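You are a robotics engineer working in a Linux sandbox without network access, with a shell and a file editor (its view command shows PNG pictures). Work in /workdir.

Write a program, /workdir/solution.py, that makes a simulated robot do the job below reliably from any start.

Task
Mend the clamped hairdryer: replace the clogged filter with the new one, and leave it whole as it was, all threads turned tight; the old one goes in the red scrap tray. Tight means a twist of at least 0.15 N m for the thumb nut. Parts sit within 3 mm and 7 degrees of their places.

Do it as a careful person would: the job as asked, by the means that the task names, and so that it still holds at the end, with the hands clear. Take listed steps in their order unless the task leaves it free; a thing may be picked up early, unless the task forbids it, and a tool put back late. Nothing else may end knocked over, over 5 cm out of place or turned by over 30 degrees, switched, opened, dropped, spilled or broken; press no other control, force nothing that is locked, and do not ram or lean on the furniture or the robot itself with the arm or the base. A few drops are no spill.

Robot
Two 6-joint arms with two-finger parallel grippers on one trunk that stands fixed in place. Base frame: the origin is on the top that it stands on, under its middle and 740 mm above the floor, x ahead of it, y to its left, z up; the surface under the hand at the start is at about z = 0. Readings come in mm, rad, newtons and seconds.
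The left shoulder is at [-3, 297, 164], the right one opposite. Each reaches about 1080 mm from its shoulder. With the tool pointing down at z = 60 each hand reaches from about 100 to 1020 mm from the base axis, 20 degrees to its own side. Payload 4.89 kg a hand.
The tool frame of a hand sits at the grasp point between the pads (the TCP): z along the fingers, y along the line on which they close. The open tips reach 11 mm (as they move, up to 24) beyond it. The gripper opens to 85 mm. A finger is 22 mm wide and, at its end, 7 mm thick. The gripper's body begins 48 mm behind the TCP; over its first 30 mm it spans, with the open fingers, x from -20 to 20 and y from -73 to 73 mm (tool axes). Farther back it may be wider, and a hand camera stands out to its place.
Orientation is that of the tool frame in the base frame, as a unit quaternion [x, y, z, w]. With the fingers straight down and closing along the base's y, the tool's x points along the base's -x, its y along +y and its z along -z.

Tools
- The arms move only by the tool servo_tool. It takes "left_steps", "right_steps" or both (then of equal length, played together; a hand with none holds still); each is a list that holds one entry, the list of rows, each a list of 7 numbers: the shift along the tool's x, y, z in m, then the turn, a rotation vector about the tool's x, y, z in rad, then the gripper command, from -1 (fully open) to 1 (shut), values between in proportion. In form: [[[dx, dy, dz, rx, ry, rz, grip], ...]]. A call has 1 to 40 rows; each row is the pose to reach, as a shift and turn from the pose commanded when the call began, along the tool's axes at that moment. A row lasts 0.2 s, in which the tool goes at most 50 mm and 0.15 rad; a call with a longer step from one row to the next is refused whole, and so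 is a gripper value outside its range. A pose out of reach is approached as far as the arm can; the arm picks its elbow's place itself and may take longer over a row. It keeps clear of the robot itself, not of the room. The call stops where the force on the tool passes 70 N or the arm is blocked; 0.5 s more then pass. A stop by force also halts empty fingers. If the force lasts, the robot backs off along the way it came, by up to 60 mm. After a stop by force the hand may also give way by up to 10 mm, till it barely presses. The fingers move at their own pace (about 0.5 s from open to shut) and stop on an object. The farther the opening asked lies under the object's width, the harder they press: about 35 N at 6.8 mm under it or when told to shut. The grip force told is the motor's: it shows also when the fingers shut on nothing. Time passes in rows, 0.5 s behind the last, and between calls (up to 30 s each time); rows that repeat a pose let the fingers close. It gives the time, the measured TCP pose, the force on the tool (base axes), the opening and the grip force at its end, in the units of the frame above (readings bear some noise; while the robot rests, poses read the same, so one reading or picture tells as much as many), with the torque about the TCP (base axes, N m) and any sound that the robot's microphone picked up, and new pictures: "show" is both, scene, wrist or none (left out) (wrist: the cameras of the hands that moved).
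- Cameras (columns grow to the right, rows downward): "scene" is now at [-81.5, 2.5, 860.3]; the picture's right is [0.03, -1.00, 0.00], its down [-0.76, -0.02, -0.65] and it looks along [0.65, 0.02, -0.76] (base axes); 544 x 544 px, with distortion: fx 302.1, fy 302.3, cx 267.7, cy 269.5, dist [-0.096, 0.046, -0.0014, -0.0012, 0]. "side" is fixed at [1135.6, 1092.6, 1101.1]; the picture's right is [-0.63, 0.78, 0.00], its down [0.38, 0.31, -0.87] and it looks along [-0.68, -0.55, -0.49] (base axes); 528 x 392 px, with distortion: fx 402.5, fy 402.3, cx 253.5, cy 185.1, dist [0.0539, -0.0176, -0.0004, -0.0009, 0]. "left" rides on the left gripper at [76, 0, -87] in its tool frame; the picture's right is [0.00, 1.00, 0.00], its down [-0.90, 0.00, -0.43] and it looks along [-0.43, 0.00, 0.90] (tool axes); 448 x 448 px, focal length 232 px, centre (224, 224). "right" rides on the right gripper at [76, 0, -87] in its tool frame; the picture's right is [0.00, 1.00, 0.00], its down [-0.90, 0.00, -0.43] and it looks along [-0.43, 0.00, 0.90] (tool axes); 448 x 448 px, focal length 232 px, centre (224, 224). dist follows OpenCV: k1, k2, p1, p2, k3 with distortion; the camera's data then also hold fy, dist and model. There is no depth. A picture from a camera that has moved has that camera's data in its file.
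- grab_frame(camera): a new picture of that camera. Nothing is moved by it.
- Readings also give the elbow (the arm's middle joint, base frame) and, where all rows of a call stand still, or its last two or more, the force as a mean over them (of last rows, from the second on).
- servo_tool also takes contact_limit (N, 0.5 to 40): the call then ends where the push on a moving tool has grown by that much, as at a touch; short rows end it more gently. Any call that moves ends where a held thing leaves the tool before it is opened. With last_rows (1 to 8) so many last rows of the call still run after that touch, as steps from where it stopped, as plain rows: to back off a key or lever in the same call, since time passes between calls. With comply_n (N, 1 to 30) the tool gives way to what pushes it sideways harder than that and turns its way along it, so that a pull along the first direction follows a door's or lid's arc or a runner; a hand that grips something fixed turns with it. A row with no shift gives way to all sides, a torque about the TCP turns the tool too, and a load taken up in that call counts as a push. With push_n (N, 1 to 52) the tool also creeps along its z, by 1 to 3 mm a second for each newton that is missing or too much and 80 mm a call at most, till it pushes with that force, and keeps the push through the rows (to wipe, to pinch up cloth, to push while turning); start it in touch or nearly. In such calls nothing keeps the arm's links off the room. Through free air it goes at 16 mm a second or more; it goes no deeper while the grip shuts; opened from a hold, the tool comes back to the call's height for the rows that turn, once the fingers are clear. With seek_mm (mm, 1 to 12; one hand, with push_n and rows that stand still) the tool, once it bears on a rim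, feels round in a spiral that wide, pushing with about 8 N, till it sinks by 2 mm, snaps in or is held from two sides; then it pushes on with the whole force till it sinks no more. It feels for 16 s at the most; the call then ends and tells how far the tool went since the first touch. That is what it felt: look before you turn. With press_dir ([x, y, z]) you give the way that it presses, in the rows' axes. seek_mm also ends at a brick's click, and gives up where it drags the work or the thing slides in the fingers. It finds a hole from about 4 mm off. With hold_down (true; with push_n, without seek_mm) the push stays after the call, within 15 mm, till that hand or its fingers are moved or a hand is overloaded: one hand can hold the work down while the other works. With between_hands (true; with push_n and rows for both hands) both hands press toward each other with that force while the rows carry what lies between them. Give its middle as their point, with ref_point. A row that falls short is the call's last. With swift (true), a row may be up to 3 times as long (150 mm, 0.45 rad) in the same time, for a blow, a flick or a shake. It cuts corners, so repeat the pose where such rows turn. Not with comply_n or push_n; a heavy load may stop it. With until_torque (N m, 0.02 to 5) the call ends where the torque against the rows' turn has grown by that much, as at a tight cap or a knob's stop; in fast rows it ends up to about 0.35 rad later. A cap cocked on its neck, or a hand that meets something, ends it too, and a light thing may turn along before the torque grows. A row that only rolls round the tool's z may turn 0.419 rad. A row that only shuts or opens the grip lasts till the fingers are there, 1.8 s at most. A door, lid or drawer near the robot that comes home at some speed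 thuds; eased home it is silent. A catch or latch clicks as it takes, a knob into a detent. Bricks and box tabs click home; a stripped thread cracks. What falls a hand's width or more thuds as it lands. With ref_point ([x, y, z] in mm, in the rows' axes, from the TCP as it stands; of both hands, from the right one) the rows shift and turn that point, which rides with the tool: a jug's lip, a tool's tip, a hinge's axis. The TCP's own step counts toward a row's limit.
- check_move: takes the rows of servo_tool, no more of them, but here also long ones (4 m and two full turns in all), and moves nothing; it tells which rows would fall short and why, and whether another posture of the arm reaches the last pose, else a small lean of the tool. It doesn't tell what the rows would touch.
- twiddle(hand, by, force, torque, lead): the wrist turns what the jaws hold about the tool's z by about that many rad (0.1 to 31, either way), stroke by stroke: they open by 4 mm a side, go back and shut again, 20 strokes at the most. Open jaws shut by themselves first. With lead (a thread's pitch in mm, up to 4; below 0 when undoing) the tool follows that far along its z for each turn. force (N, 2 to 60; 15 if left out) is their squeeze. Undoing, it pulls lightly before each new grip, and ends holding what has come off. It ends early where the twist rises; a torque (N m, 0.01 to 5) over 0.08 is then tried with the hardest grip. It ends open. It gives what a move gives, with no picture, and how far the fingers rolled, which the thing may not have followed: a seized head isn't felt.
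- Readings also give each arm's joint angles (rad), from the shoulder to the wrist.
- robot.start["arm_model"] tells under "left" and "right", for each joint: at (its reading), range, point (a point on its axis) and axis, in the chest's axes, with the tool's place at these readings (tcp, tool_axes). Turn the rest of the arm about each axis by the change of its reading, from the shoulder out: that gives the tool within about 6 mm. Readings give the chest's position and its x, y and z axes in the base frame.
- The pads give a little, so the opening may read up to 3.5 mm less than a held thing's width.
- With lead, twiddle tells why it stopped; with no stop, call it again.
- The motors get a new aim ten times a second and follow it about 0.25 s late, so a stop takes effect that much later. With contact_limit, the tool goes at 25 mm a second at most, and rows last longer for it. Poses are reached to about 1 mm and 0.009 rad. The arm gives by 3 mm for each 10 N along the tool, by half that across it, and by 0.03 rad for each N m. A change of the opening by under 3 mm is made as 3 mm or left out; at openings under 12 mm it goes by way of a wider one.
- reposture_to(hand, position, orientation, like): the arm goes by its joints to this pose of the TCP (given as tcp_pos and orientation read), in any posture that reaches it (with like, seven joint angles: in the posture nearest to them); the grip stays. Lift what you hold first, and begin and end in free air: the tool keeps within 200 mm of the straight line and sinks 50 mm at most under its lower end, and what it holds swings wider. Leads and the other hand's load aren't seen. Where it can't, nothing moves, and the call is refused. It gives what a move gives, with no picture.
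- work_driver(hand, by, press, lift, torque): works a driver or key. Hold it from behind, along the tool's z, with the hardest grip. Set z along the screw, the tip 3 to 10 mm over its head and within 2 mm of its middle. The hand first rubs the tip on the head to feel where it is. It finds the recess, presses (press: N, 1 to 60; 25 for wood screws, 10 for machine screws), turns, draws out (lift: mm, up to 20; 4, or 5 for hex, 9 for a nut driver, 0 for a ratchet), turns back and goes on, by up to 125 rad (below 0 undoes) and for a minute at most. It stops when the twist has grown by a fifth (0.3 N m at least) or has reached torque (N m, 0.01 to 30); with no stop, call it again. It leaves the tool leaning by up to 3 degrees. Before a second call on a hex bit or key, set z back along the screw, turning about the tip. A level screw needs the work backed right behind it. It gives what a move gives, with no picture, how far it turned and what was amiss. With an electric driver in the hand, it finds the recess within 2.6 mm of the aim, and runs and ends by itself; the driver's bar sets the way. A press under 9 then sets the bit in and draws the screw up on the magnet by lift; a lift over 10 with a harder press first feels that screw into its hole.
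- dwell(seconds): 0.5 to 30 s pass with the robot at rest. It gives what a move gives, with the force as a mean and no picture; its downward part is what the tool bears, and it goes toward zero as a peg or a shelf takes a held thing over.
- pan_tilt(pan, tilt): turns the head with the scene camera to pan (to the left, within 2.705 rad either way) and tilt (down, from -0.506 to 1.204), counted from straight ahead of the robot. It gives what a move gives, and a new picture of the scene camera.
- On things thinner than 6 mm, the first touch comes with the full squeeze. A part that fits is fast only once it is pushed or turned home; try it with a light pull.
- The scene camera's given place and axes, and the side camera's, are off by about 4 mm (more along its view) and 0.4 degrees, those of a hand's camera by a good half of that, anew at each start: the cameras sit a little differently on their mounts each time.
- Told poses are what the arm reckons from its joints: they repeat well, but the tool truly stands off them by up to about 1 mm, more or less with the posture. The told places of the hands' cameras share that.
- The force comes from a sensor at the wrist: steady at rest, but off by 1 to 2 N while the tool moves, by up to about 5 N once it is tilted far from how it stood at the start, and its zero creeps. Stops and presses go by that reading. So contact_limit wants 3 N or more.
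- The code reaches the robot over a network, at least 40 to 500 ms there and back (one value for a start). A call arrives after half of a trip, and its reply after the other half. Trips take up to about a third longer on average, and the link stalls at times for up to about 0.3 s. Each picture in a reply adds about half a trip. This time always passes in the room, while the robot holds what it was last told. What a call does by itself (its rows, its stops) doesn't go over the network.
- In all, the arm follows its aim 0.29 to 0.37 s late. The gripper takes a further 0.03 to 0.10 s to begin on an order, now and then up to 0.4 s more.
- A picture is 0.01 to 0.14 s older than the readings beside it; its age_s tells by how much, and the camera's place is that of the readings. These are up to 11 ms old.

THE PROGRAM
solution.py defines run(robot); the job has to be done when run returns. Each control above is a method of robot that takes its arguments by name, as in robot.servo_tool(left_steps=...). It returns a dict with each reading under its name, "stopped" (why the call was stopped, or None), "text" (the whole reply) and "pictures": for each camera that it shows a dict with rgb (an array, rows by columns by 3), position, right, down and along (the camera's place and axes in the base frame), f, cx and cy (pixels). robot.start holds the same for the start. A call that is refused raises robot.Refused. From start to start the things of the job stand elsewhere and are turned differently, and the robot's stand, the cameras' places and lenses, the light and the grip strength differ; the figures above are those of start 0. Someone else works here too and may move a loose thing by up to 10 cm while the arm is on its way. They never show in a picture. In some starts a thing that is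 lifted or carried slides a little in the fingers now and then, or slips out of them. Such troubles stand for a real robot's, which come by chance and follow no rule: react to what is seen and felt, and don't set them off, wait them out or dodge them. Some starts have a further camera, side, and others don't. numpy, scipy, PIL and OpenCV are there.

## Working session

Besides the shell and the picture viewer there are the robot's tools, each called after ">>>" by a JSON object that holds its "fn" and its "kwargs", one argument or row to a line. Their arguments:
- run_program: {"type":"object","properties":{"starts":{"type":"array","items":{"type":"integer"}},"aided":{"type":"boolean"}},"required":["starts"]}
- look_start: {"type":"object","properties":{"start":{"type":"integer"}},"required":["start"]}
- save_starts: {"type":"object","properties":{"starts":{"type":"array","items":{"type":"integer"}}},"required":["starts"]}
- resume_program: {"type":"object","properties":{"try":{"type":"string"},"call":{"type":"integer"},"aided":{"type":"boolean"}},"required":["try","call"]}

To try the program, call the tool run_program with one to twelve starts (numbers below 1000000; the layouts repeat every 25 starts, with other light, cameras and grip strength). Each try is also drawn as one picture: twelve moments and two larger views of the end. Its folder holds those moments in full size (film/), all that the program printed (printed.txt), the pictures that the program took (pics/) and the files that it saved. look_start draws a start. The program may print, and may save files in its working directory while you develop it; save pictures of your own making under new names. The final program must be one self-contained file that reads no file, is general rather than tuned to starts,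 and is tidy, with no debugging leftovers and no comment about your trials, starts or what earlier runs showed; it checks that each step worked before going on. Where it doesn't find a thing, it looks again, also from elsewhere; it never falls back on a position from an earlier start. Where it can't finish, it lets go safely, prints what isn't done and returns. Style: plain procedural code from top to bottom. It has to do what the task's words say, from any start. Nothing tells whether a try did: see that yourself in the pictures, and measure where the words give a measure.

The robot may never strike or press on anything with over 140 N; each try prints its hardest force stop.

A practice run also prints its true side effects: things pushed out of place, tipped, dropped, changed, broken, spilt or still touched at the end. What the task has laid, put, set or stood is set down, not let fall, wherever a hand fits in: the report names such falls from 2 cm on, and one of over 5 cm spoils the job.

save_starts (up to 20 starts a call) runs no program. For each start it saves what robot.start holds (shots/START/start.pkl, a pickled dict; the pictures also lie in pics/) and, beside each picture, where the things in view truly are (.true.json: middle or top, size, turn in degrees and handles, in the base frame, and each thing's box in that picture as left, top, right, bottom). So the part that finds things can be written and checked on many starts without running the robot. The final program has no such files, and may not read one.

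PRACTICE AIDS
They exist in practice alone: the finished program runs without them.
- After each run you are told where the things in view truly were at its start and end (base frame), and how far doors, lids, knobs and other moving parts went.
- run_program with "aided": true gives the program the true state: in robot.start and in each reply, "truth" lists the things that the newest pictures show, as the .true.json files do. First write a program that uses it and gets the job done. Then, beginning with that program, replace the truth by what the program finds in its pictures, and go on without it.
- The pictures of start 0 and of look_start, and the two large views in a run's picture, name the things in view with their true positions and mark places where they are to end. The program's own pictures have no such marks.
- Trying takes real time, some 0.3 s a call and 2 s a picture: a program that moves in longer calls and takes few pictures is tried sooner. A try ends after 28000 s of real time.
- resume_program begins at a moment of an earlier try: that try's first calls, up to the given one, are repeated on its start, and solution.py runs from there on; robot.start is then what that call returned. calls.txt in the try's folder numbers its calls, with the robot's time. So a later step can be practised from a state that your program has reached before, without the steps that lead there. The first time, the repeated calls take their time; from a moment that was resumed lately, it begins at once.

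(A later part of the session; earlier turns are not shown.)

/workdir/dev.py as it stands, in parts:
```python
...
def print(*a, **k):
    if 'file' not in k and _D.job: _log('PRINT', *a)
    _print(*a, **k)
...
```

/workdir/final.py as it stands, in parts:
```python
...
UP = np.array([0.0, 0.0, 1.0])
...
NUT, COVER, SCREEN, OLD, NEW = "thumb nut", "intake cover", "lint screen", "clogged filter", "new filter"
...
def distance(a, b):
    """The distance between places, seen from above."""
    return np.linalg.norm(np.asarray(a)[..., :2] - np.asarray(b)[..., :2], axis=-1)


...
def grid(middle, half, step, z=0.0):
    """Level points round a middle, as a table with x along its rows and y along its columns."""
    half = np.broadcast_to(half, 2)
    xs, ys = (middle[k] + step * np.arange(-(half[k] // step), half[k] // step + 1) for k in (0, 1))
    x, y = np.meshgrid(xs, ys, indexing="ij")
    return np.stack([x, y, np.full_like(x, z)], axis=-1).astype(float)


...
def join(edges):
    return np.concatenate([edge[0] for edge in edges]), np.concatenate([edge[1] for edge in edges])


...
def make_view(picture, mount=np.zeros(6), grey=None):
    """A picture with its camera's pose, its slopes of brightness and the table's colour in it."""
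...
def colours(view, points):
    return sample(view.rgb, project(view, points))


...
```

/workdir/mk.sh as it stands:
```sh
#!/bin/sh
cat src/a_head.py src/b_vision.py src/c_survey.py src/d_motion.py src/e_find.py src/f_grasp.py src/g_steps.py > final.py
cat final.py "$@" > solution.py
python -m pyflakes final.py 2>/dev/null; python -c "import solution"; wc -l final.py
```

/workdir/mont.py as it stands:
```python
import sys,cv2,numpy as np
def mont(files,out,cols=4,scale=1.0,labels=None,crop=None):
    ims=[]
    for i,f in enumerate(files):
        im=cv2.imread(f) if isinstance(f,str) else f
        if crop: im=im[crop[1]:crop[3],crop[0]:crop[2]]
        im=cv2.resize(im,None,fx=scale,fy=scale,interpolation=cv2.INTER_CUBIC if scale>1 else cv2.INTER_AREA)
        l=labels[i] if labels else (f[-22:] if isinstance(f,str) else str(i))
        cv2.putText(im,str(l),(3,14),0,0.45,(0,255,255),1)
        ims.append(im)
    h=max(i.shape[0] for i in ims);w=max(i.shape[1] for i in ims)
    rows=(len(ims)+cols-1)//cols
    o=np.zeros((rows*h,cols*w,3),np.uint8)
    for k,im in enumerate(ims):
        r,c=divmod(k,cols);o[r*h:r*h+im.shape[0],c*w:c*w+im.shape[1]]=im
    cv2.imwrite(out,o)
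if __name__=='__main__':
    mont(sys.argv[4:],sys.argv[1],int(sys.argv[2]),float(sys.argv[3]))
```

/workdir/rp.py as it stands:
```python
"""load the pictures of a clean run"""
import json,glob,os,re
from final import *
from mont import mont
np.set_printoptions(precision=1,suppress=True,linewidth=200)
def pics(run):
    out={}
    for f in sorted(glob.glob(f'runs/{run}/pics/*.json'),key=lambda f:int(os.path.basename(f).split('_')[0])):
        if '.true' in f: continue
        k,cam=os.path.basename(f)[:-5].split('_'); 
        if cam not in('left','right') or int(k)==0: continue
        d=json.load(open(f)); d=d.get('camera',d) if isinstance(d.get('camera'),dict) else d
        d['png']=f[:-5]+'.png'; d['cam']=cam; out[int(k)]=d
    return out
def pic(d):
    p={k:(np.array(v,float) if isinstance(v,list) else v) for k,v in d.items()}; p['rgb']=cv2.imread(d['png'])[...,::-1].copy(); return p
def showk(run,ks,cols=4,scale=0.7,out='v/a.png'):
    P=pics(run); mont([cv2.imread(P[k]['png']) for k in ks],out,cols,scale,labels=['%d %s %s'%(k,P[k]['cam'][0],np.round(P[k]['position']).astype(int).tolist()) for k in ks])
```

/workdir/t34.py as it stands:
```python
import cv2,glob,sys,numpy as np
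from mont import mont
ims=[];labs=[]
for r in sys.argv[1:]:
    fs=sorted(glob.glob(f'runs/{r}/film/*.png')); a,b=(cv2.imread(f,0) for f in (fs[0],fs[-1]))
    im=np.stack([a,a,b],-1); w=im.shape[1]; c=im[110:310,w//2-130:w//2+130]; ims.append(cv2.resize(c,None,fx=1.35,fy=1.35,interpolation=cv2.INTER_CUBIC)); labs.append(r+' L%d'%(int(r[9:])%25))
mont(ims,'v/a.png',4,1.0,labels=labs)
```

View /workdir/v/a.png

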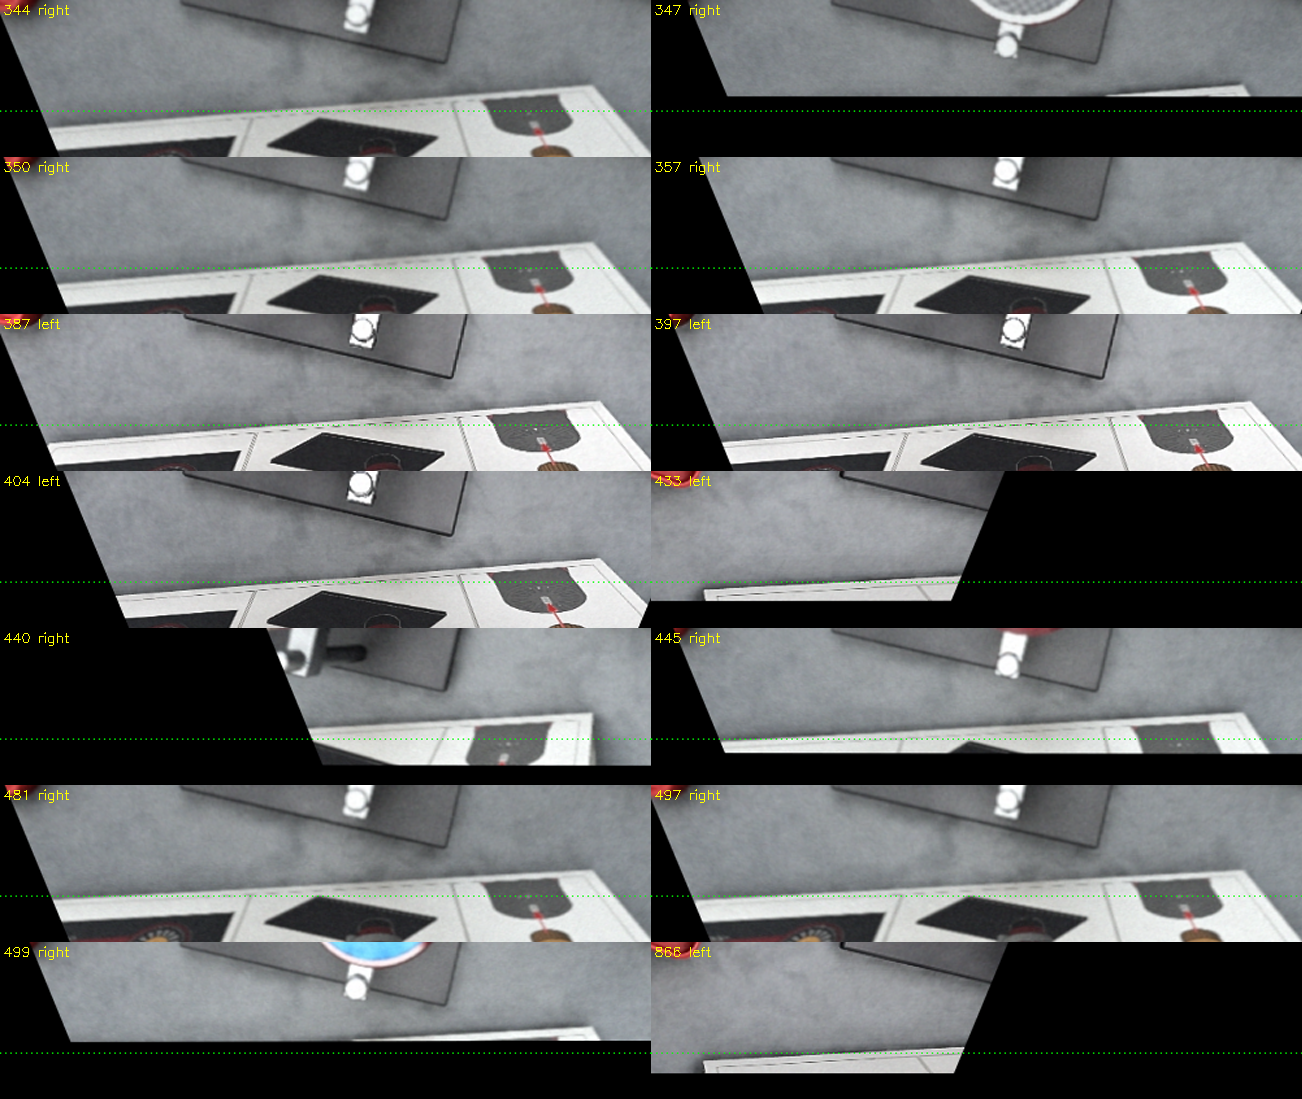

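```bash
cd /workdir && ls -d runs/*/film | sed 's/runs.//; s/.film//' | tr '\n' ' '; python t34.py 023_start37 023_start38 023_start39 023_start40 023_start41 023_start42 023_start44 023_start45 023_start46 023_start47 023_start48 030_start27
```

```text
022_start0 022_start1 022_start13 022_start5 022_start6 022_start9 023_start37 023_start38 023_start39 023_start40 023_start41 023_start42 023_start43 023_start44 023_start45 023_start46 023_start47 023_start48 028_start0 028_start1 028_start1003 028_start1008 028_start1011 028_start2 028_start3 028_start5 028_start6 028_start7 028_start8 028_start9 029_start10 029_start12 029_start13 029_start14 029_start15 029_start16 029_start17 029_start18 029_start19 029_start20 029_start21 029_start22 030_start26 030_start27 030_start28 030_start49 030_start50 030_start51 030_start52 030_start53 030_start55 030_start56 
```

View /workdir/v/a.png

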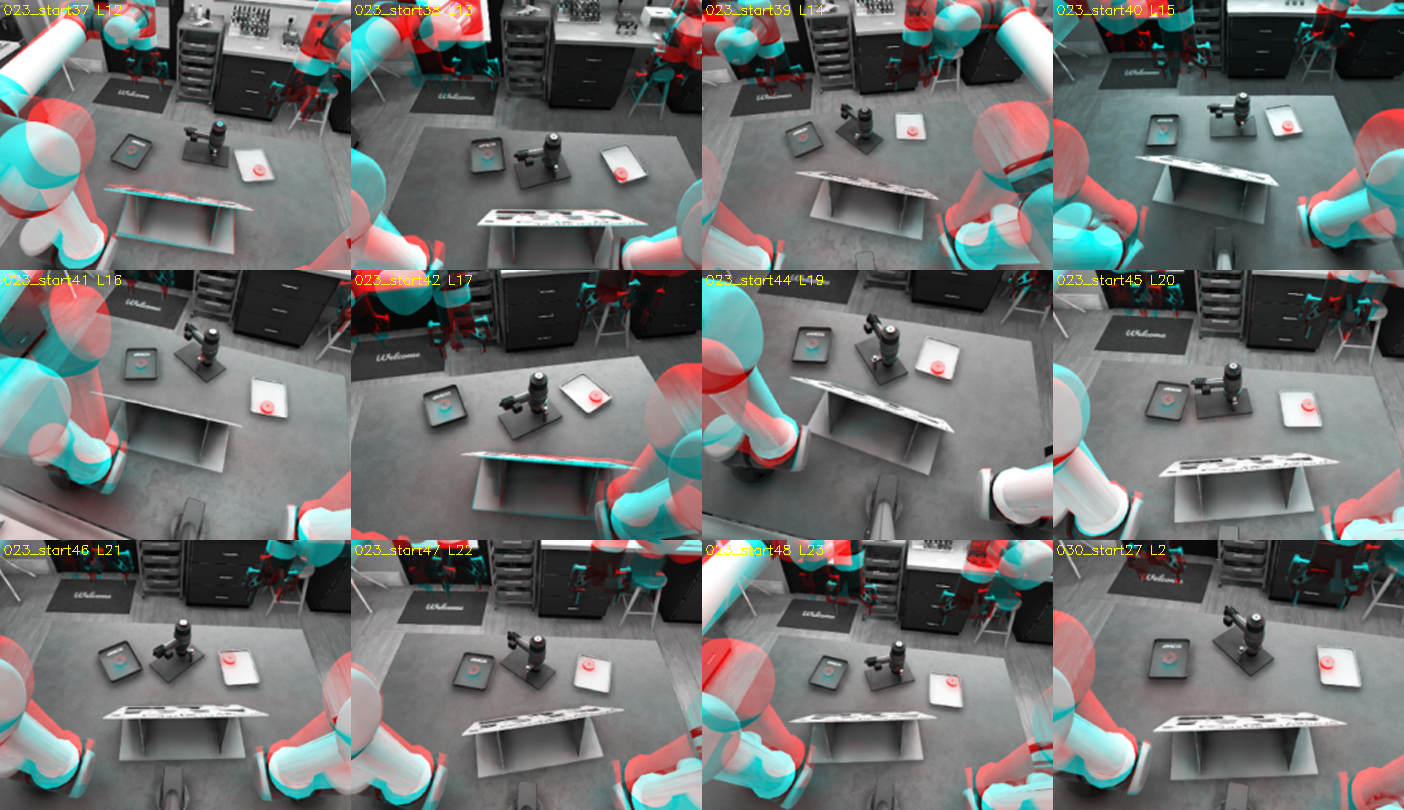

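>>> {"fn": "run_program", "kwargs": {
  "starts": [57,58,59,60,61,62,63,64,65,66,67,68]
}}

```text
start 57: the program ran to its end; ended at 1017 s after 434 calls; force stops 0; side effects: none; picture: runs/031_start57/film.png
truly, at the start (base frame, mm): clamped hairdryer middle [514.0, -11.0, 95.0], turned 87.0 degrees; new filter middle [489.0, -305.0, 12.0], turned 92.0 degrees; lint screen middle [524.0, -46.0, 172.0], turned 87.0 degrees; intake cover middle [524.0, -46.0, 167.0], turned 87.0 degrees; thumb nut middle [524.0, -46.0, 189.0], turned 87.0 degrees; red scrap tray top [451.0, 208.0, 5.0], turned 92.0 degrees; red scrap tray middle [451.0, 208.0, 11.0], turned 92.0 degrees; spares tray middle [520.0, -304.0, 6.0], turned 103.0 degrees
truly, at the end (base frame, mm): clamped hairdryer middle [515.0, -11.0, 95.0], turned 87.0 degrees; lint screen middle [524.0, -47.0, 172.0], turned 87.0 degrees; intake cover middle [524.0, -47.0, 167.0], turned 83.0 degrees; thumb nut middle [525.0, -47.0, 189.0], turned 0.0 degrees; clogged filter middle [450.0, 210.0, 12.0], turned 86.0 degrees; red scrap tray top [451.0, 208.0, 5.0], turned 92.0 degrees; spares tray middle [520.0, -304.0, 6.0], turned 103.0 degrees; red scrap tray middle [451.0, 208.0, 11.0], turned 92.0 degrees
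truly, parts that move: pink aftercare box lid turns from 90 (shut) to 0 (open) degrees: 0 at the start, 0 to 0 on the way, 0 at the end
The thumb nut: it slipped out of the fingers.
The hairdryer is mended.

start 58: the program ran to its end; ended at 987 s after 396 calls; force stops 0; side effects: none; picture: runs/031_start58/film.png
truly, at the start (base frame, mm): clamped hairdryer middle [528.0, -51.0, 95.0], turned 34.0 degrees; new filter middle [495.0, -234.0, 12.0], turned 158.0 degrees; lint screen middle [506.0, -81.0, 172.0], turned 34.0 degrees; intake cover middle [506.0, -81.0, 167.0], turned 34.0 degrees; thumb nut middle [506.0, -81.0, 189.0], turned 34.0 degrees; red scrap tray top [517.0, 283.0, 5.0], turned 97.0 degrees; dryer leaflet middle [223.0, -2.0, 133.0], turned 76.0 degrees
truly, at the end (base frame, mm): clamped hairdryer middle [527.0, -52.0, 95.0], turned 34.0 degrees; lint screen middle [505.0, -82.0, 172.0], turned 34.0 degrees; intake cover middle [505.0, -82.0, 167.0], turned 34.0 degrees; thumb nut middle [505.0, -82.0, 189.0], turned -58.0 degrees; clogged filter middle [519.0, 285.0, 12.0], turned 34.0 degrees; red scrap tray top [517.0, 283.0, 5.0], turned 97.0 degrees; red scrap tray middle [517.0, 283.0, 11.0], turned 97.0 degrees; spares tray middle [535.0, -276.0, 6.0], turned 85.0 degrees
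truly, parts that move: pink aftercare box inner wall turns from 90 (shut) to 0 (open) degrees: 0 at the start, 0 to 0 on the way, 0 at the end
The thumb nut: it slipped out of the fingers.
The hairdryer is mended.

start 59: the program ran to its end; ended at 889 s after 370 calls; force stops 0; side effects: none; picture: runs/031_start59/film.png
truly, at the start (base frame, mm): clamped hairdryer middle [616.0, -42.0, 95.0], turned 114.0 degrees; new filter middle [554.0, -304.0, 12.0], turned -74.0 degrees; lint screen middle [641.0, -69.0, 172.0], turned 114.0 degrees; intake cover middle [641.0, -69.0, 167.0], turned 114.0 degrees; thumb nut middle [641.0, -69.0, 189.0], turned 114.0 degrees; red scrap tray top [592.0, 234.0, 5.0], turned 86.0 degrees; spares tray middle [551.0, -289.0, 6.0], turned 105.0 degrees; red scrap tray middle [592.0, 234.0, 11.0], turned 86.0 degrees; dryer leaflet middle [298.0, 15.0, 133.0], turned 100.0 degrees
truly, at the end (base frame, mm): clamped hairdryer middle [617.0, -42.0, 95.0], turned 114.0 degrees; new filter middle [642.0, -70.0, 160.0], turned -75.0 degrees; lint screen middle [642.0, -70.0, 172.0], turned 114.0 degrees; intake cover middle [641.0, -69.0, 167.0], turned 114.0 degrees; thumb nut middle [642.0, -69.0, 189.0], turned 152.0 degrees; clogged filter middle [590.0, 235.0, 12.0], turned 113.0 degrees; red scrap tray top [592.0, 234.0, 5.0], turned 86.0 degrees; red scrap tray middle [592.0, 234.0, 11.0], turned 86.0 degrees; spares tray middle [551.0, -289.0, 6.0], turned 105.0 degrees
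The hairdryer is mended.

start 60: the program ran to its end; ended at 967 s after 387 calls; force stops 0; side effects: none; picture: runs/031_start60/film.png
truly, at the start (base frame, mm): clamped hairdryer middle [552.0, -114.0, 95.0], turned 65.0 degrees; new filter middle [545.0, -364.0, 12.0], turned 162.0 degrees; lint screen middle [548.0, -151.0, 172.0], turned 65.0 degrees; intake cover middle [548.0, -151.0, 167.0], turned 65.0 degrees; thumb nut middle [548.0, -151.0, 189.0], turned 65.0 degrees; red scrap tray top [494.0, 180.0, 5.0], turned 115.0 degrees; dryer leaflet middle [238.0, -70.0, 133.0], turned 91.0 degrees; spares tray middle [556.0, -397.0, 6.0], turned 72.0 degrees
truly, at the end (base frame, mm): clamped hairdryer middle [552.0, -115.0, 95.0], turned 64.0 degrees; lint screen middle [548.0, -152.0, 172.0], turned 73.0 degrees; intake cover middle [548.0, -152.0, 167.0], turned 57.0 degrees; thumb nut middle [548.0, -151.0, 189.0], turned -9.0 degrees; clogged filter middle [494.0, 181.0, 12.0], turned 67.0 degrees; red scrap tray top [494.0, 180.0, 5.0], turned 115.0 degrees; spares tray middle [556.0, -397.0, 6.0], turned 72.0 degrees; red scrap tray middle [494.0, 180.0, 11.0], turned 115.0 degrees
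truly, parts that move: pink aftercare box inner wall turns from 90 (shut) to 0 (open) degrees: 0 at the start, 0 to 0 on the way, 0 at the end
The hairdryer is mended.

start 61: the program ran to its end; ended at 899 s after 365 calls; force stops 0; side effects: none; picture: runs/031_start61/film.png
truly, at the start (base frame, mm): clamped hairdryer middle [454.0, -114.0, 95.0], turned 76.0 degrees; new filter middle [517.0, -332.0, 12.0], turned 162.0 degrees; lint screen middle [457.0, -151.0, 172.0], turned 76.0 degrees; intake cover middle [457.0, -151.0, 167.0], turned 76.0 degrees; thumb nut middle [457.0, -151.0, 189.0], turned 76.0 degrees; red scrap tray top [511.0, 178.0, 5.0], turned 89.0 degrees; red scrap tray middle [511.0, 178.0, 11.0], turned 89.0 degrees; spares tray middle [480.0, -371.0, 6.0], turned 87.0 degrees; dryer leaflet middle [204.0, -120.0, 133.0], turned 97.0 degrees
truly, at the end (base frame, mm): clamped hairdryer middle [454.0, -114.0, 95.0], turned 76.0 degrees; new filter middle [457.0, -151.0, 160.0], turned 83.0 degrees; lint screen middle [457.0, -151.0, 172.0], turned 75.0 degrees; intake cover middle [457.0, -151.0, 167.0], turned 77.0 degrees; thumb nut middle [457.0, -151.0, 189.0], turned 107.0 degrees; clogged filter middle [509.0, 179.0, 12.0], turned 75.0 degrees; red scrap tray top [511.0, 178.0, 5.0], turned 89.0 degrees; spares tray middle [480.0, -371.0, 6.0], turned 87.0 degrees; red scrap tray middle [511.0, 178.0, 11.0], turned 89.0 degrees
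The hairdryer is mended.

start 62: the program ran to its end; ended at 900 s after 382 calls; force stops 0; side effects: none; picture: runs/031_start62/film.png
truly, at the start (base frame, mm): clamped hairdryer middle [600.0, 8.0, 95.0], turned 90.0 degrees; new filter middle [553.0, -234.0, 12.0], turned -18.0 degrees; lint screen middle [612.0, -26.0, 172.0], turned 90.0 degrees; intake cover middle [612.0, -26.0, 167.0], turned 90.0 degrees; thumb nut middle [612.0, -26.0, 189.0], turned 90.0 degrees; red scrap tray top [529.0, 347.0, 5.0], turned 79.0 degrees; red scrap tray middle [529.0, 347.0, 11.0], turned 79.0 degrees; dryer leaflet middle [270.0, 77.0, 133.0], turned 94.0 degrees; spares tray middle [581.0, -207.0, 6.0], turned 107.0 degrees
truly, at the end (base frame, mm): clamped hairdryer middle [600.0, 8.0, 95.0], turned 90.0 degrees; lint screen middle [612.0, -27.0, 172.0], turned 90.0 degrees; intake cover middle [613.0, -27.0, 167.0], turned 97.0 degrees; thumb nut middle [612.0, -27.0, 189.0], turned 69.0 degrees; clogged filter middle [528.0, 350.0, 12.0], turned 91.0 degrees; red scrap tray top [529.0, 347.0, 5.0], turned 79.0 degrees; red scrap tray middle [529.0, 347.0, 11.0], turned 79.0 degrees; spares tray middle [581.0, -207.0, 6.0], turned 107.0 degrees
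The hairdryer is mended.

start 63: the program ran to its end; ended at 932 s after 360 calls; force stops 0; side effects: none; picture: runs/031_start63/film.png
truly, at the start (base frame, mm): clamped hairdryer middle [464.0, -52.0, 95.0], turned 108.0 degrees; new filter middle [459.0, -371.0, 12.0], turned -14.0 degrees; lint screen middle [486.0, -82.0, 172.0], turned 108.0 degrees; intake cover middle [486.0, -82.0, 167.0], turned 108.0 degrees; thumb nut middle [486.0, -82.0, 189.0], turned 108.0 degrees; red scrap tray top [524.0, 178.0, 5.0], turned 101.0 degrees; red scrap tray middle [524.0, 178.0, 11.0], turned 101.0 degrees
truly, at the end (base frame, mm): clamped hairdryer middle [465.0, -53.0, 95.0], turned 108.0 degrees; lint screen middle [487.0, -82.0, 172.0], turned 105.0 degrees; intake cover middle [487.0, -82.0, 167.0], turned 92.0 degrees; thumb nut middle [487.0, -82.0, 189.0], turned 130.0 degrees; clogged filter middle [525.0, 179.0, 12.0], turned 105.0 degrees; red scrap tray top [524.0, 178.0, 5.0], turned 101.0 degrees; spares tray middle [515.0, -394.0, 6.0], turned 109.0 degrees; red scrap tray middle [524.0, 178.0, 11.0], turned 101.0 degrees
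The hairdryer is mended.

start 64: the program ran to its end; ended at 858 s after 381 calls; force stops 0; side effects: none; picture: runs/031_start64/film.png
truly, at the start (base frame, mm): clamped hairdryer middle [602.0, -29.0, 95.0], turned 41.0 degrees; new filter middle [588.0, -291.0, 12.0], turned -161.0 degrees; lint screen middle [584.0, -61.0, 172.0], turned 41.0 degrees; intake cover middle [584.0, -61.0, 167.0], turned 41.0 degrees; thumb nut middle [584.0, -61.0, 189.0], turned 41.0 degrees; red scrap tray top [612.0, 232.0, 5.0], turned 113.0 degrees; red scrap tray middle [612.0, 232.0, 11.0], turned 113.0 degrees; spares tray middle [624.0, -288.0, 6.0], turned 81.0 degrees
truly, at the end (base frame, mm): clamped hairdryer middle [601.0, -30.0, 95.0], turned 41.0 degrees; new filter middle [583.0, -62.0, 160.0], turned -163.0 degrees; lint screen middle [583.0, -62.0, 172.0], turned 44.0 degrees; intake cover middle [584.0, -62.0, 167.0], turned 42.0 degrees; thumb nut middle [583.0, -62.0, 189.0], turned -16.0 degrees; clogged filter middle [611.0, 231.0, 12.0], turned 45.0 degrees; red scrap tray top [612.0, 232.0, 5.0], turned 113.0 degrees; spares tray middle [624.0, -288.0, 6.0], turned 81.0 degrees; red scrap tray middle [612.0, 232.0, 11.0], turned 113.0 degrees
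The hairdryer is mended.

start 65: the program ran to its end; ended at 902 s after 381 calls; force stops 0; side effects: none; picture: runs/031_start65/film.png
truly, at the start (base frame, mm): clamped hairdryer middle [533.0, -49.0, 95.0], turned 92.0 degrees; new filter middle [528.0, -302.0, 12.0], turned -38.0 degrees; lint screen middle [546.0, -84.0, 172.0], turned 92.0 degrees; intake cover middle [546.0, -84.0, 167.0], turned 92.0 degrees; thumb nut middle [546.0, -84.0, 189.0], turned 92.0 degrees; red scrap tray top [511.0, 269.0, 5.0], turned 91.0 degrees; dryer leaflet middle [243.0, 42.0, 133.0], turned 77.0 degrees; red scrap tray middle [511.0, 269.0, 11.0], turned 91.0 degrees; spares tray middle [564.0, -286.0, 6.0], turned 100.0 degrees
truly, at the end (base frame, mm): clamped hairdryer middle [534.0, -49.0, 95.0], turned 91.0 degrees; lint screen middle [546.0, -84.0, 172.0], turned 91.0 degrees; intake cover middle [546.0, -84.0, 167.0], turned 92.0 degrees; thumb nut middle [547.0, -84.0, 189.0], turned 68.0 degrees; clogged filter middle [510.0, 271.0, 12.0], turned 92.0 degrees; red scrap tray top [511.0, 269.0, 5.0], turned 91.0 degrees; red scrap tray middle [511.0, 269.0, 11.0], turned 91.0 degrees; spares tray middle [564.0, -286.0, 6.0], turned 100.0 degrees
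truly, parts that move: pink aftercare box left lid wing turns from 90 (shut) to 0 (open) degrees: 0 at the start, 0 to 0 on the way, 0 at the end; pink aftercare box left side turns from 90 (shut) to 0 (open) degrees: -0 at the start, -0 to -0 on the way, -0 at the end; pink aftercare box left back ear turns from 90 (shut) to 0 (open) degrees: 0 at the start, 0 to 0 on the way, 0 at the end; pink aftercare box left front ear turns from 90 (shut) to 0 (open) degrees: -0 at the start, -0 to -0 on the way, -0 at the end; pink aftercare box front wall turns from 90 (shut) to 0 (open) degrees: -0 at the start, -0 to -0 on the way, -0 at the end; pink aftercare box inner wall turns from 90 (shut) to 0 (open) degrees: 0 at the start, 0 to 0 on the way, 0 at the end
The hairdryer is mended.

start 66: the program ran to its end; ended at 1033 s after 395 calls; force stops 0; side effects: none; picture: runs/031_start66/film.png
truly, at the start (base frame, mm): clamped hairdryer middle [652.0, 137.0, 95.0], turned 58.0 degrees; new filter middle [505.0, -173.0, 12.0], turned -104.0 degrees; intake cover middle [643.0, 101.0, 167.0], turned 58.0 degrees; thumb nut middle [643.0, 101.0, 189.0], turned 58.0 degrees; red scrap tray top [553.0, 369.0, 5.0], turned 110.0 degrees; dryer leaflet middle [288.0, 155.0, 133.0], turned 94.0 degrees; red scrap tray middle [553.0, 369.0, 11.0], turned 110.0 degrees; spares tray middle [555.0, -174.0, 6.0], turned 97.0 degrees
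truly, at the end (base frame, mm): clamped hairdryer middle [652.0, 136.0, 95.0], turned 57.0 degrees; new filter middle [644.0, 100.0, 160.0], turned -106.0 degrees; intake cover middle [644.0, 100.0, 167.0], turned 57.0 degrees; thumb nut middle [643.0, 101.0, 189.0], turned 31.0 degrees; clogged filter middle [551.0, 369.0, 12.0], turned 57.0 degrees; red scrap tray top [553.0, 369.0, 5.0], turned 110.0 degrees; red scrap tray middle [553.0, 369.0, 11.0], turned 110.0 degrees; spares tray middle [555.0, -174.0, 6.0], turned 97.0 degrees
The new filter: it is no longer where it was seen.
The hairdryer is mended.

start 67: the program ran to its end; ended at 974 s after 371 calls; force stops 0; side effects: none; picture: runs/031_start67/film.png
truly, at the start (base frame, mm): clamped hairdryer middle [522.0, -137.0, 95.0], turned 110.0 degrees; new filter middle [572.0, -407.0, 12.0], turned 174.0 degrees; lint screen middle [545.0, -166.0, 172.0], turned 110.0 degrees; intake cover middle [545.0, -166.0, 167.0], turned 110.0 degrees; thumb nut middle [545.0, -166.0, 189.0], turned 110.0 degrees; red scrap tray top [620.0, 177.0, 5.0], turned 104.0 degrees; spares tray middle [602.0, -374.0, 6.0], turned 117.0 degrees; dryer leaflet middle [257.0, -133.0, 133.0], turned 75.0 degrees
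truly, at the end (base frame, mm): clamped hairdryer middle [522.0, -137.0, 95.0], turned 110.0 degrees; new filter middle [545.0, -166.0, 160.0], turned 172.0 degrees; lint screen middle [545.0, -166.0, 172.0], turned 111.0 degrees; intake cover middle [545.0, -166.0, 167.0], turned 109.0 degrees; thumb nut middle [545.0, -166.0, 189.0], turned 133.0 degrees; clogged filter middle [618.0, 177.0, 12.0], turned 108.0 degrees; red scrap tray top [620.0, 177.0, 5.0], turned 104.0 degrees; spares tray middle [602.0, -374.0, 6.0], turned 117.0 degrees; red scrap tray middle [620.0, 177.0, 11.0], turned 104.0 degrees
truly, parts that move: pink aftercare box inner wall turns from 90 (shut) to 0 (open) degrees: 0 at the start, 0 to 0 on the way, 0 at the end
The lint screen: it is no longer where it was seen.
The hairdryer is mended.

start 68: the program ran to its end; ended at 926 s after 374 calls; force stops 0; side effects: none; picture: runs/031_start68/film.png
truly, at the start (base frame, mm): clamped hairdryer middle [508.0, 89.0, 95.0], turned 90.0 degrees; new filter middle [574.0, -228.0, 12.0], turned 49.0 degrees; lint screen middle [520.0, 54.0, 172.0], turned 90.0 degrees; intake cover middle [520.0, 54.0, 167.0], turned 90.0 degrees; thumb nut middle [520.0, 54.0, 189.0], turned 90.0 degrees; red scrap tray top [527.0, 347.0, 5.0], turned 86.0 degrees; red scrap tray middle [527.0, 347.0, 11.0], turned 86.0 degrees; dryer leaflet middle [286.0, 19.0, 133.0], turned 98.0 degrees; spares tray middle [561.0, -188.0, 6.0], turned 70.0 degrees
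truly, at the end (base frame, mm): clamped hairdryer middle [513.0, 86.0, 95.0], turned 87.0 degrees; new filter middle [524.0, 50.0, 160.0], turned 5.0 degrees; intake cover middle [523.0, 51.0, 167.0], turned 61.0 degrees; thumb nut middle [524.0, 50.0, 189.0], turned -87.0 degrees; clogged filter middle [527.0, 347.0, 12.0], turned 90.0 degrees; red scrap tray top [527.0, 347.0, 5.0], turned 86.0 degrees; red scrap tray middle [527.0, 347.0, 11.0], turned 86.0 degrees; spares tray middle [561.0, -188.0, 6.0], turned 70.0 degrees
The hairdryer is mended.
```

```bash
cd /workdir && cat > t35.py <<'E'
from rp import *
import sys
run=sys.argv[1]; ax=np.array([float(a) for a in sys.argv[2:4]])
P=pics(run); calls=[l.split() for l in open(f'runs/{run}/calls.txt')]; g=[(int(c[0]),float(c[1])) for c in calls if c[3]=='grab_frame']
ks=sorted(P); ims=[];labs=[]
for (c,t),k in zip(g,ks):
    d=P[k]; tcp=np.array(d['position'])+(76,0,-87)
    if distance(tcp,ax)<12 and 200<tcp[2]<260 and t>50 and d['along'][0]>0.4:
        v=make_view(pic(d)); im=colours(v,grid(ax+(-20,25),(75,75),0.7,10)).astype(np.uint8)[::-1,::-1,::-1].copy(); im[::6,107]=im[150,::6]=(0,255,0)
        ims.append(im); labs.append('c%d %ds %s'%(c,t,d['cam'][0]))
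mont(ims,'v/a.png',6,1.0,labels=labs)
print(' '.join('%s:%s:%s'%(c[0],c[1],c[3][:2]) for c in calls if float(c[1])>560))
E
python t35.py 031_start68 520 54
```

```text
243:561.4:se 244:562.8:se 245:563.0:gr 246:564.2:se 247:565.2:se 248:566.3:se 249:567.3:se 250:572.1:se 251:574.0:se 252:575.2:se 253:576.2:se 254:576.4:gr 255:579.0:se 256:579.2:gr 257:580.6:se 258:580.7:gr 259:582.8:se 260:582.9:gr 261:585.6:se 262:585.8:gr 263:588.2:se 264:595.5:se 265:596.6:se 266:596.8:gr 267:598.9:se 268:601.7:se 269:602.7:se 270:603.7:se 271:604.8:se 272:604.9:gr 273:607.0:se 274:609.5:se 275:611.5:se 276:613.3:se 277:614.8:se 278:614.9:gr 279:616.4:se 280:617.4:se 281:618.4:se 282:619.4:se 283:626.3:se 284:627.9:se 285:629.1:se 286:630.2:se 287:630.3:gr 288:637.8:se 289:637.9:gr 290:639.9:se 291:640.1:gr 292:641.6:se 293:641.8:gr 294:644.5:se 295:644.6:gr 296:648.5:se 297:655.6:se 298:657.0:se 299:657.2:gr 300:659.3:se 301:662.3:se 302:663.3:se 303:664.3:se 304:665.3:se 305:665.5:gr 306:667.7:se 307:670.3:se 308:671.5:se 309:673.3:se 310:674.8:se 311:676.2:se 312:676.4:gr 313:677.5:se 314:678.5:se 315:679.5:se 316:680.6:se 317:682.5:se 318:746.3:tw 319:747.3:se 320:751.2:se 321:751.4:gr 322:753.1:se 323:753.3:gr 324:754.7:se 325:755.9:se 326:756.9:se 327:757.1:gr 328:758.3:se 329:761.3:se 330:762.3:se 331:763.3:se 332:764.3:se 333:828.7:tw 334:829.9:se 335:834.0:se 336:834.1:gr 337:835.9:se 338:836.1:gr 339:837.4:se 340:838.7:se 341:839.7:se 342:839.9:gr 343:841.0:se 344:844.0:se 345:845.1:se 346:846.1:se 347:847.1:se 348:888.0:tw 349:889.9:se 350:891.9:se 351:892.1:gr 352:893.8:se 353:894.0:gr 354:895.4:se 355:896.6:se 356:897.6:se 357:897.8:gr 358:898.9:se 359:902.0:se 360:903.0:se 361:904.0:se 362:905.1:se 363:907.1:se 364:912.4:se 365:913.8:se 366:914.8:se 367:918.0:se 368:919.6:se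 369:919.8:gr 370:921.2:se 371:921.4:gr 372:922.6:se 373:922.8:gr 374:925.5:se
```

View /workdir/v/a.png

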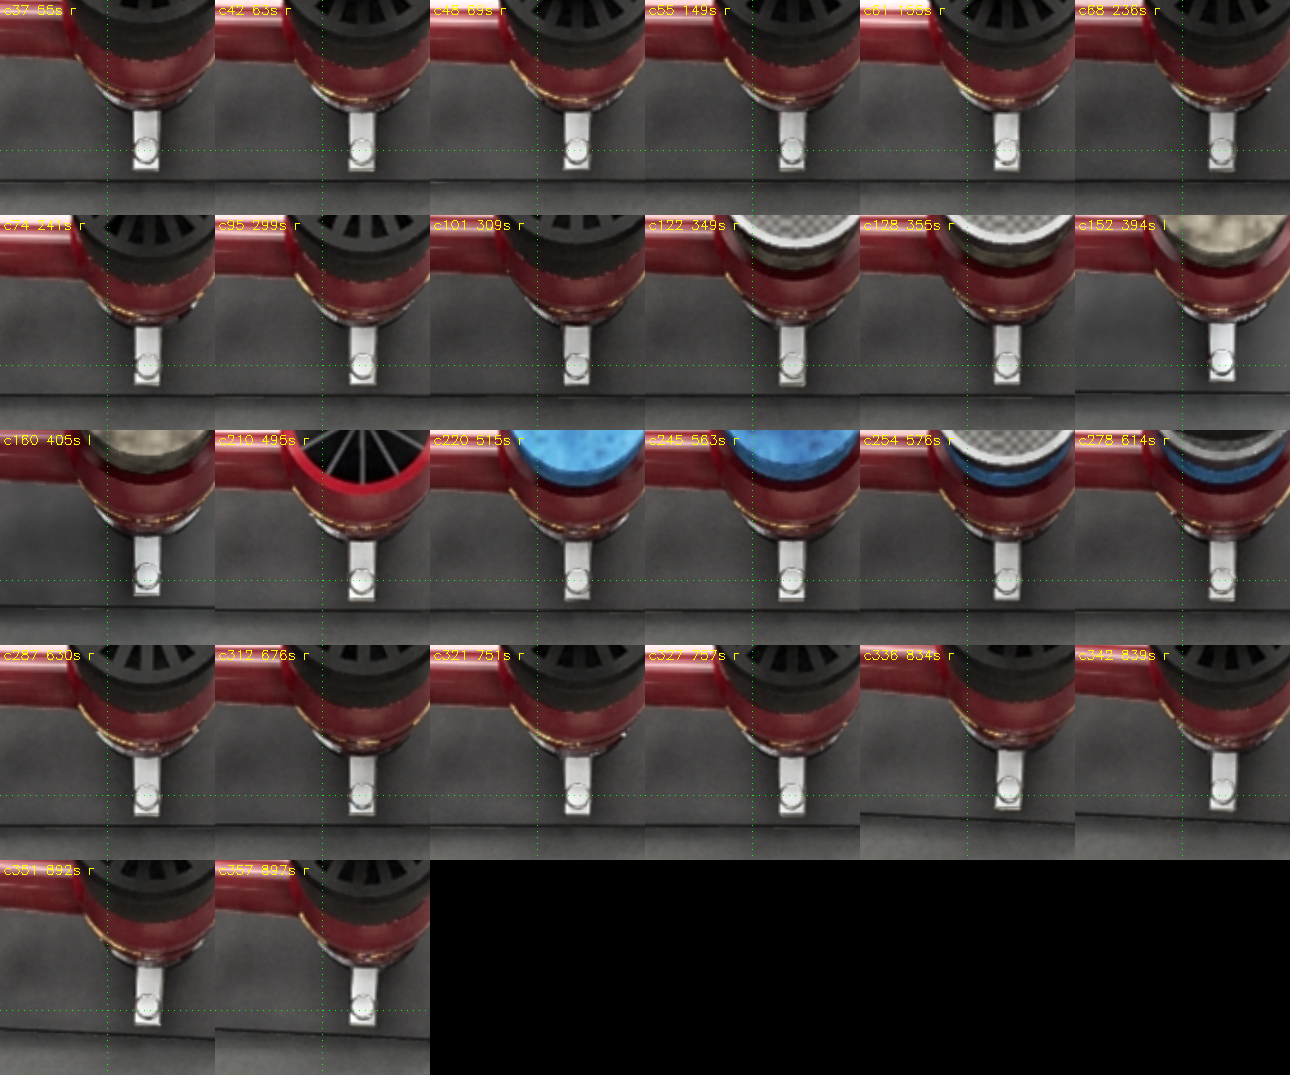

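```bash
cd /workdir && cat > tw.py <<'E'


def run(robot):
    s = robot.start
    def show(s, tag):
        print(tag, s['time'], s['right_tcp_pos'], np.round(Rotation.from_quat(s['right_orientation']).apply(UP), 3).tolist(), 'F', s['right_wrist_force'], 'T', s['right_torque'], 'w', s['right_width'], 'j', s['right_joint angles'][-1], [(t['name'][:5], t.get('centre'), t['yaw']) for t in s.get('truth', []) if t['name'] in (NUT, 'clamped hairdryer', COVER)])
    show(s, 'start')
    s = robot.twiddle(hand='right', by=31, force=20, lead=1.0, torque=0.3)
    print(s['text'][-500:].replace('\n', ' ; ')); print(s['stopped'])
    show(s, 'end')
    s.update(truth=robot.grab_frame(camera='right').get('truth', [])); show(s, 'pic')
E
./mk.sh tw.py
```

```text
1534 final.py
```

>>> {"fn": "resume_program", "kwargs": {
  "try": "031_start68",
  "call": 332,
  "aided": true
}}

```text
start 68: the program ran to its end; ended at 829 s after 2 calls; force stops 0; side effects: none; picture: runs/032_start68/film.png
truly, at the start (base frame, mm): clamped hairdryer middle [508.0, 89.0, 95.0], turned 90.0 degrees; new filter middle [574.0, -228.0, 12.0], turned 49.0 degrees; lint screen middle [520.0, 54.0, 172.0], turned 90.0 degrees; intake cover middle [520.0, 54.0, 167.0], turned 90.0 degrees; thumb nut middle [520.0, 54.0, 189.0], turned 90.0 degrees; red scrap tray top [527.0, 347.0, 5.0], turned 86.0 degrees; red scrap tray middle [527.0, 347.0, 11.0], turned 86.0 degrees; dryer leaflet middle [286.0, 19.0, 133.0], turned 98.0 degrees; spares tray middle [561.0, -188.0, 6.0], turned 70.0 degrees
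truly, at the end (base frame, mm): clamped hairdryer middle [508.0, 89.0, 95.0], turned 90.0 degrees; new filter middle [520.0, 54.0, 160.0], turned 6.0 degrees; lint screen middle [520.0, 54.0, 172.0], turned 90.0 degrees; intake cover middle [520.0, 54.0, 167.0], turned 71.0 degrees; thumb nut middle [520.0, 54.0, 189.0], turned 46.0 degrees; clogged filter middle [527.0, 347.0, 12.0], turned 90.0 degrees; red scrap tray top [527.0, 347.0, 5.0], turned 86.0 degrees; dryer leaflet middle [286.0, 19.0, 133.0], turned 98.0 degrees; spares tray middle [561.0, -188.0, 6.0], turned 70.0 degrees; red scrap tray middle [527.0, 347.0, 11.0], turned 86.0 degrees
start 764.3 [522.7, 52.9, 207.9] [-0.004, -0.004, -1.0] F [-0.7, -0.9, -2.1] T [0.14, -0.07, 0.02] w 39.2 j 0.59 [('clamp', [508.0, 89.0, 95.0], 90.0), ('intak', [520.0, 54.0, 167.0], 89.0), ('thumb', [520.0, 54.0, 192.0], -13.0)]
_tcp_pos: [520.8, 53.2, 205.8] ; right_orientation: [0.865, 0.502, -0.001, 0.003] ; right_wrist_force: [-0.7, -0.9, -1.2] ; right_mean force: [-0.52, -0.87, -1.33] ; right_torque: [0.11, -0.07, -0.01] ; right_width: 38.8 ; right_grip_force: 0.1 ; right_joint angles: [0.597, 0.412, 0.0, 1.431, 1.84, 1.576, 2.688] ; right_elbow: [197.0, -319.1, 553.9] ; chest position: [-0.1, -0.1, 164.0] ; chest axes: [[1.0, 0.0, 0.0], [0.0, 1.0, 0.0], [0.0, 0.0, 1.0]] ; head pan, tilt: [0.077, 0.932] ; fingers rolled: 17.802 ; strokes: 7
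None
end 828.7 [520.8, 53.2, 205.8] [0.001, -0.006, -1.0] F [-0.7, -0.9, -1.2] T [0.11, -0.07, -0.01] w 38.8 j 2.688 [('clamp', [508.0, 89.0, 95.0], 90.0), ('intak', [520.0, 54.0, 167.0], 71.0), ('thumb', [520.0, 54.0, 189.0], 46.0)]
pic 828.7 [520.8, 53.2, 205.8] [0.001, -0.006, -1.0] F [-0.7, -0.9, -1.2] T [0.11, -0.07, -0.01] w 38.8 j 2.688 [('clamp', [508.0, 89.0, 95.0], 90.0), ('intak', [520.0, 54.0, 167.0], 71.0), ('thumb', [520.0, 54.0, 189.0], 46.0)]
```

```bash
cd /workdir && ./mk.sh && cmp solution.py runs/031_start68/solution.py && cmp solution.py runs/030_start26/solution.py && echo identical; tail -5 solution.py; grep -n "open(\|pickle\|truth" solution.py
```

```text
1534 final.py
identical
        if job.hand:
            rest(job, job.hand)
    except (Mishap, Trouble, robot.Refused) as trouble:
        print(f"The hands could not be drawn clear: {trouble}.")
    print("Not done: " + "; ".join(step[0] for step in to_do) + "." if to_do else "The hairdryer is mended.")
```

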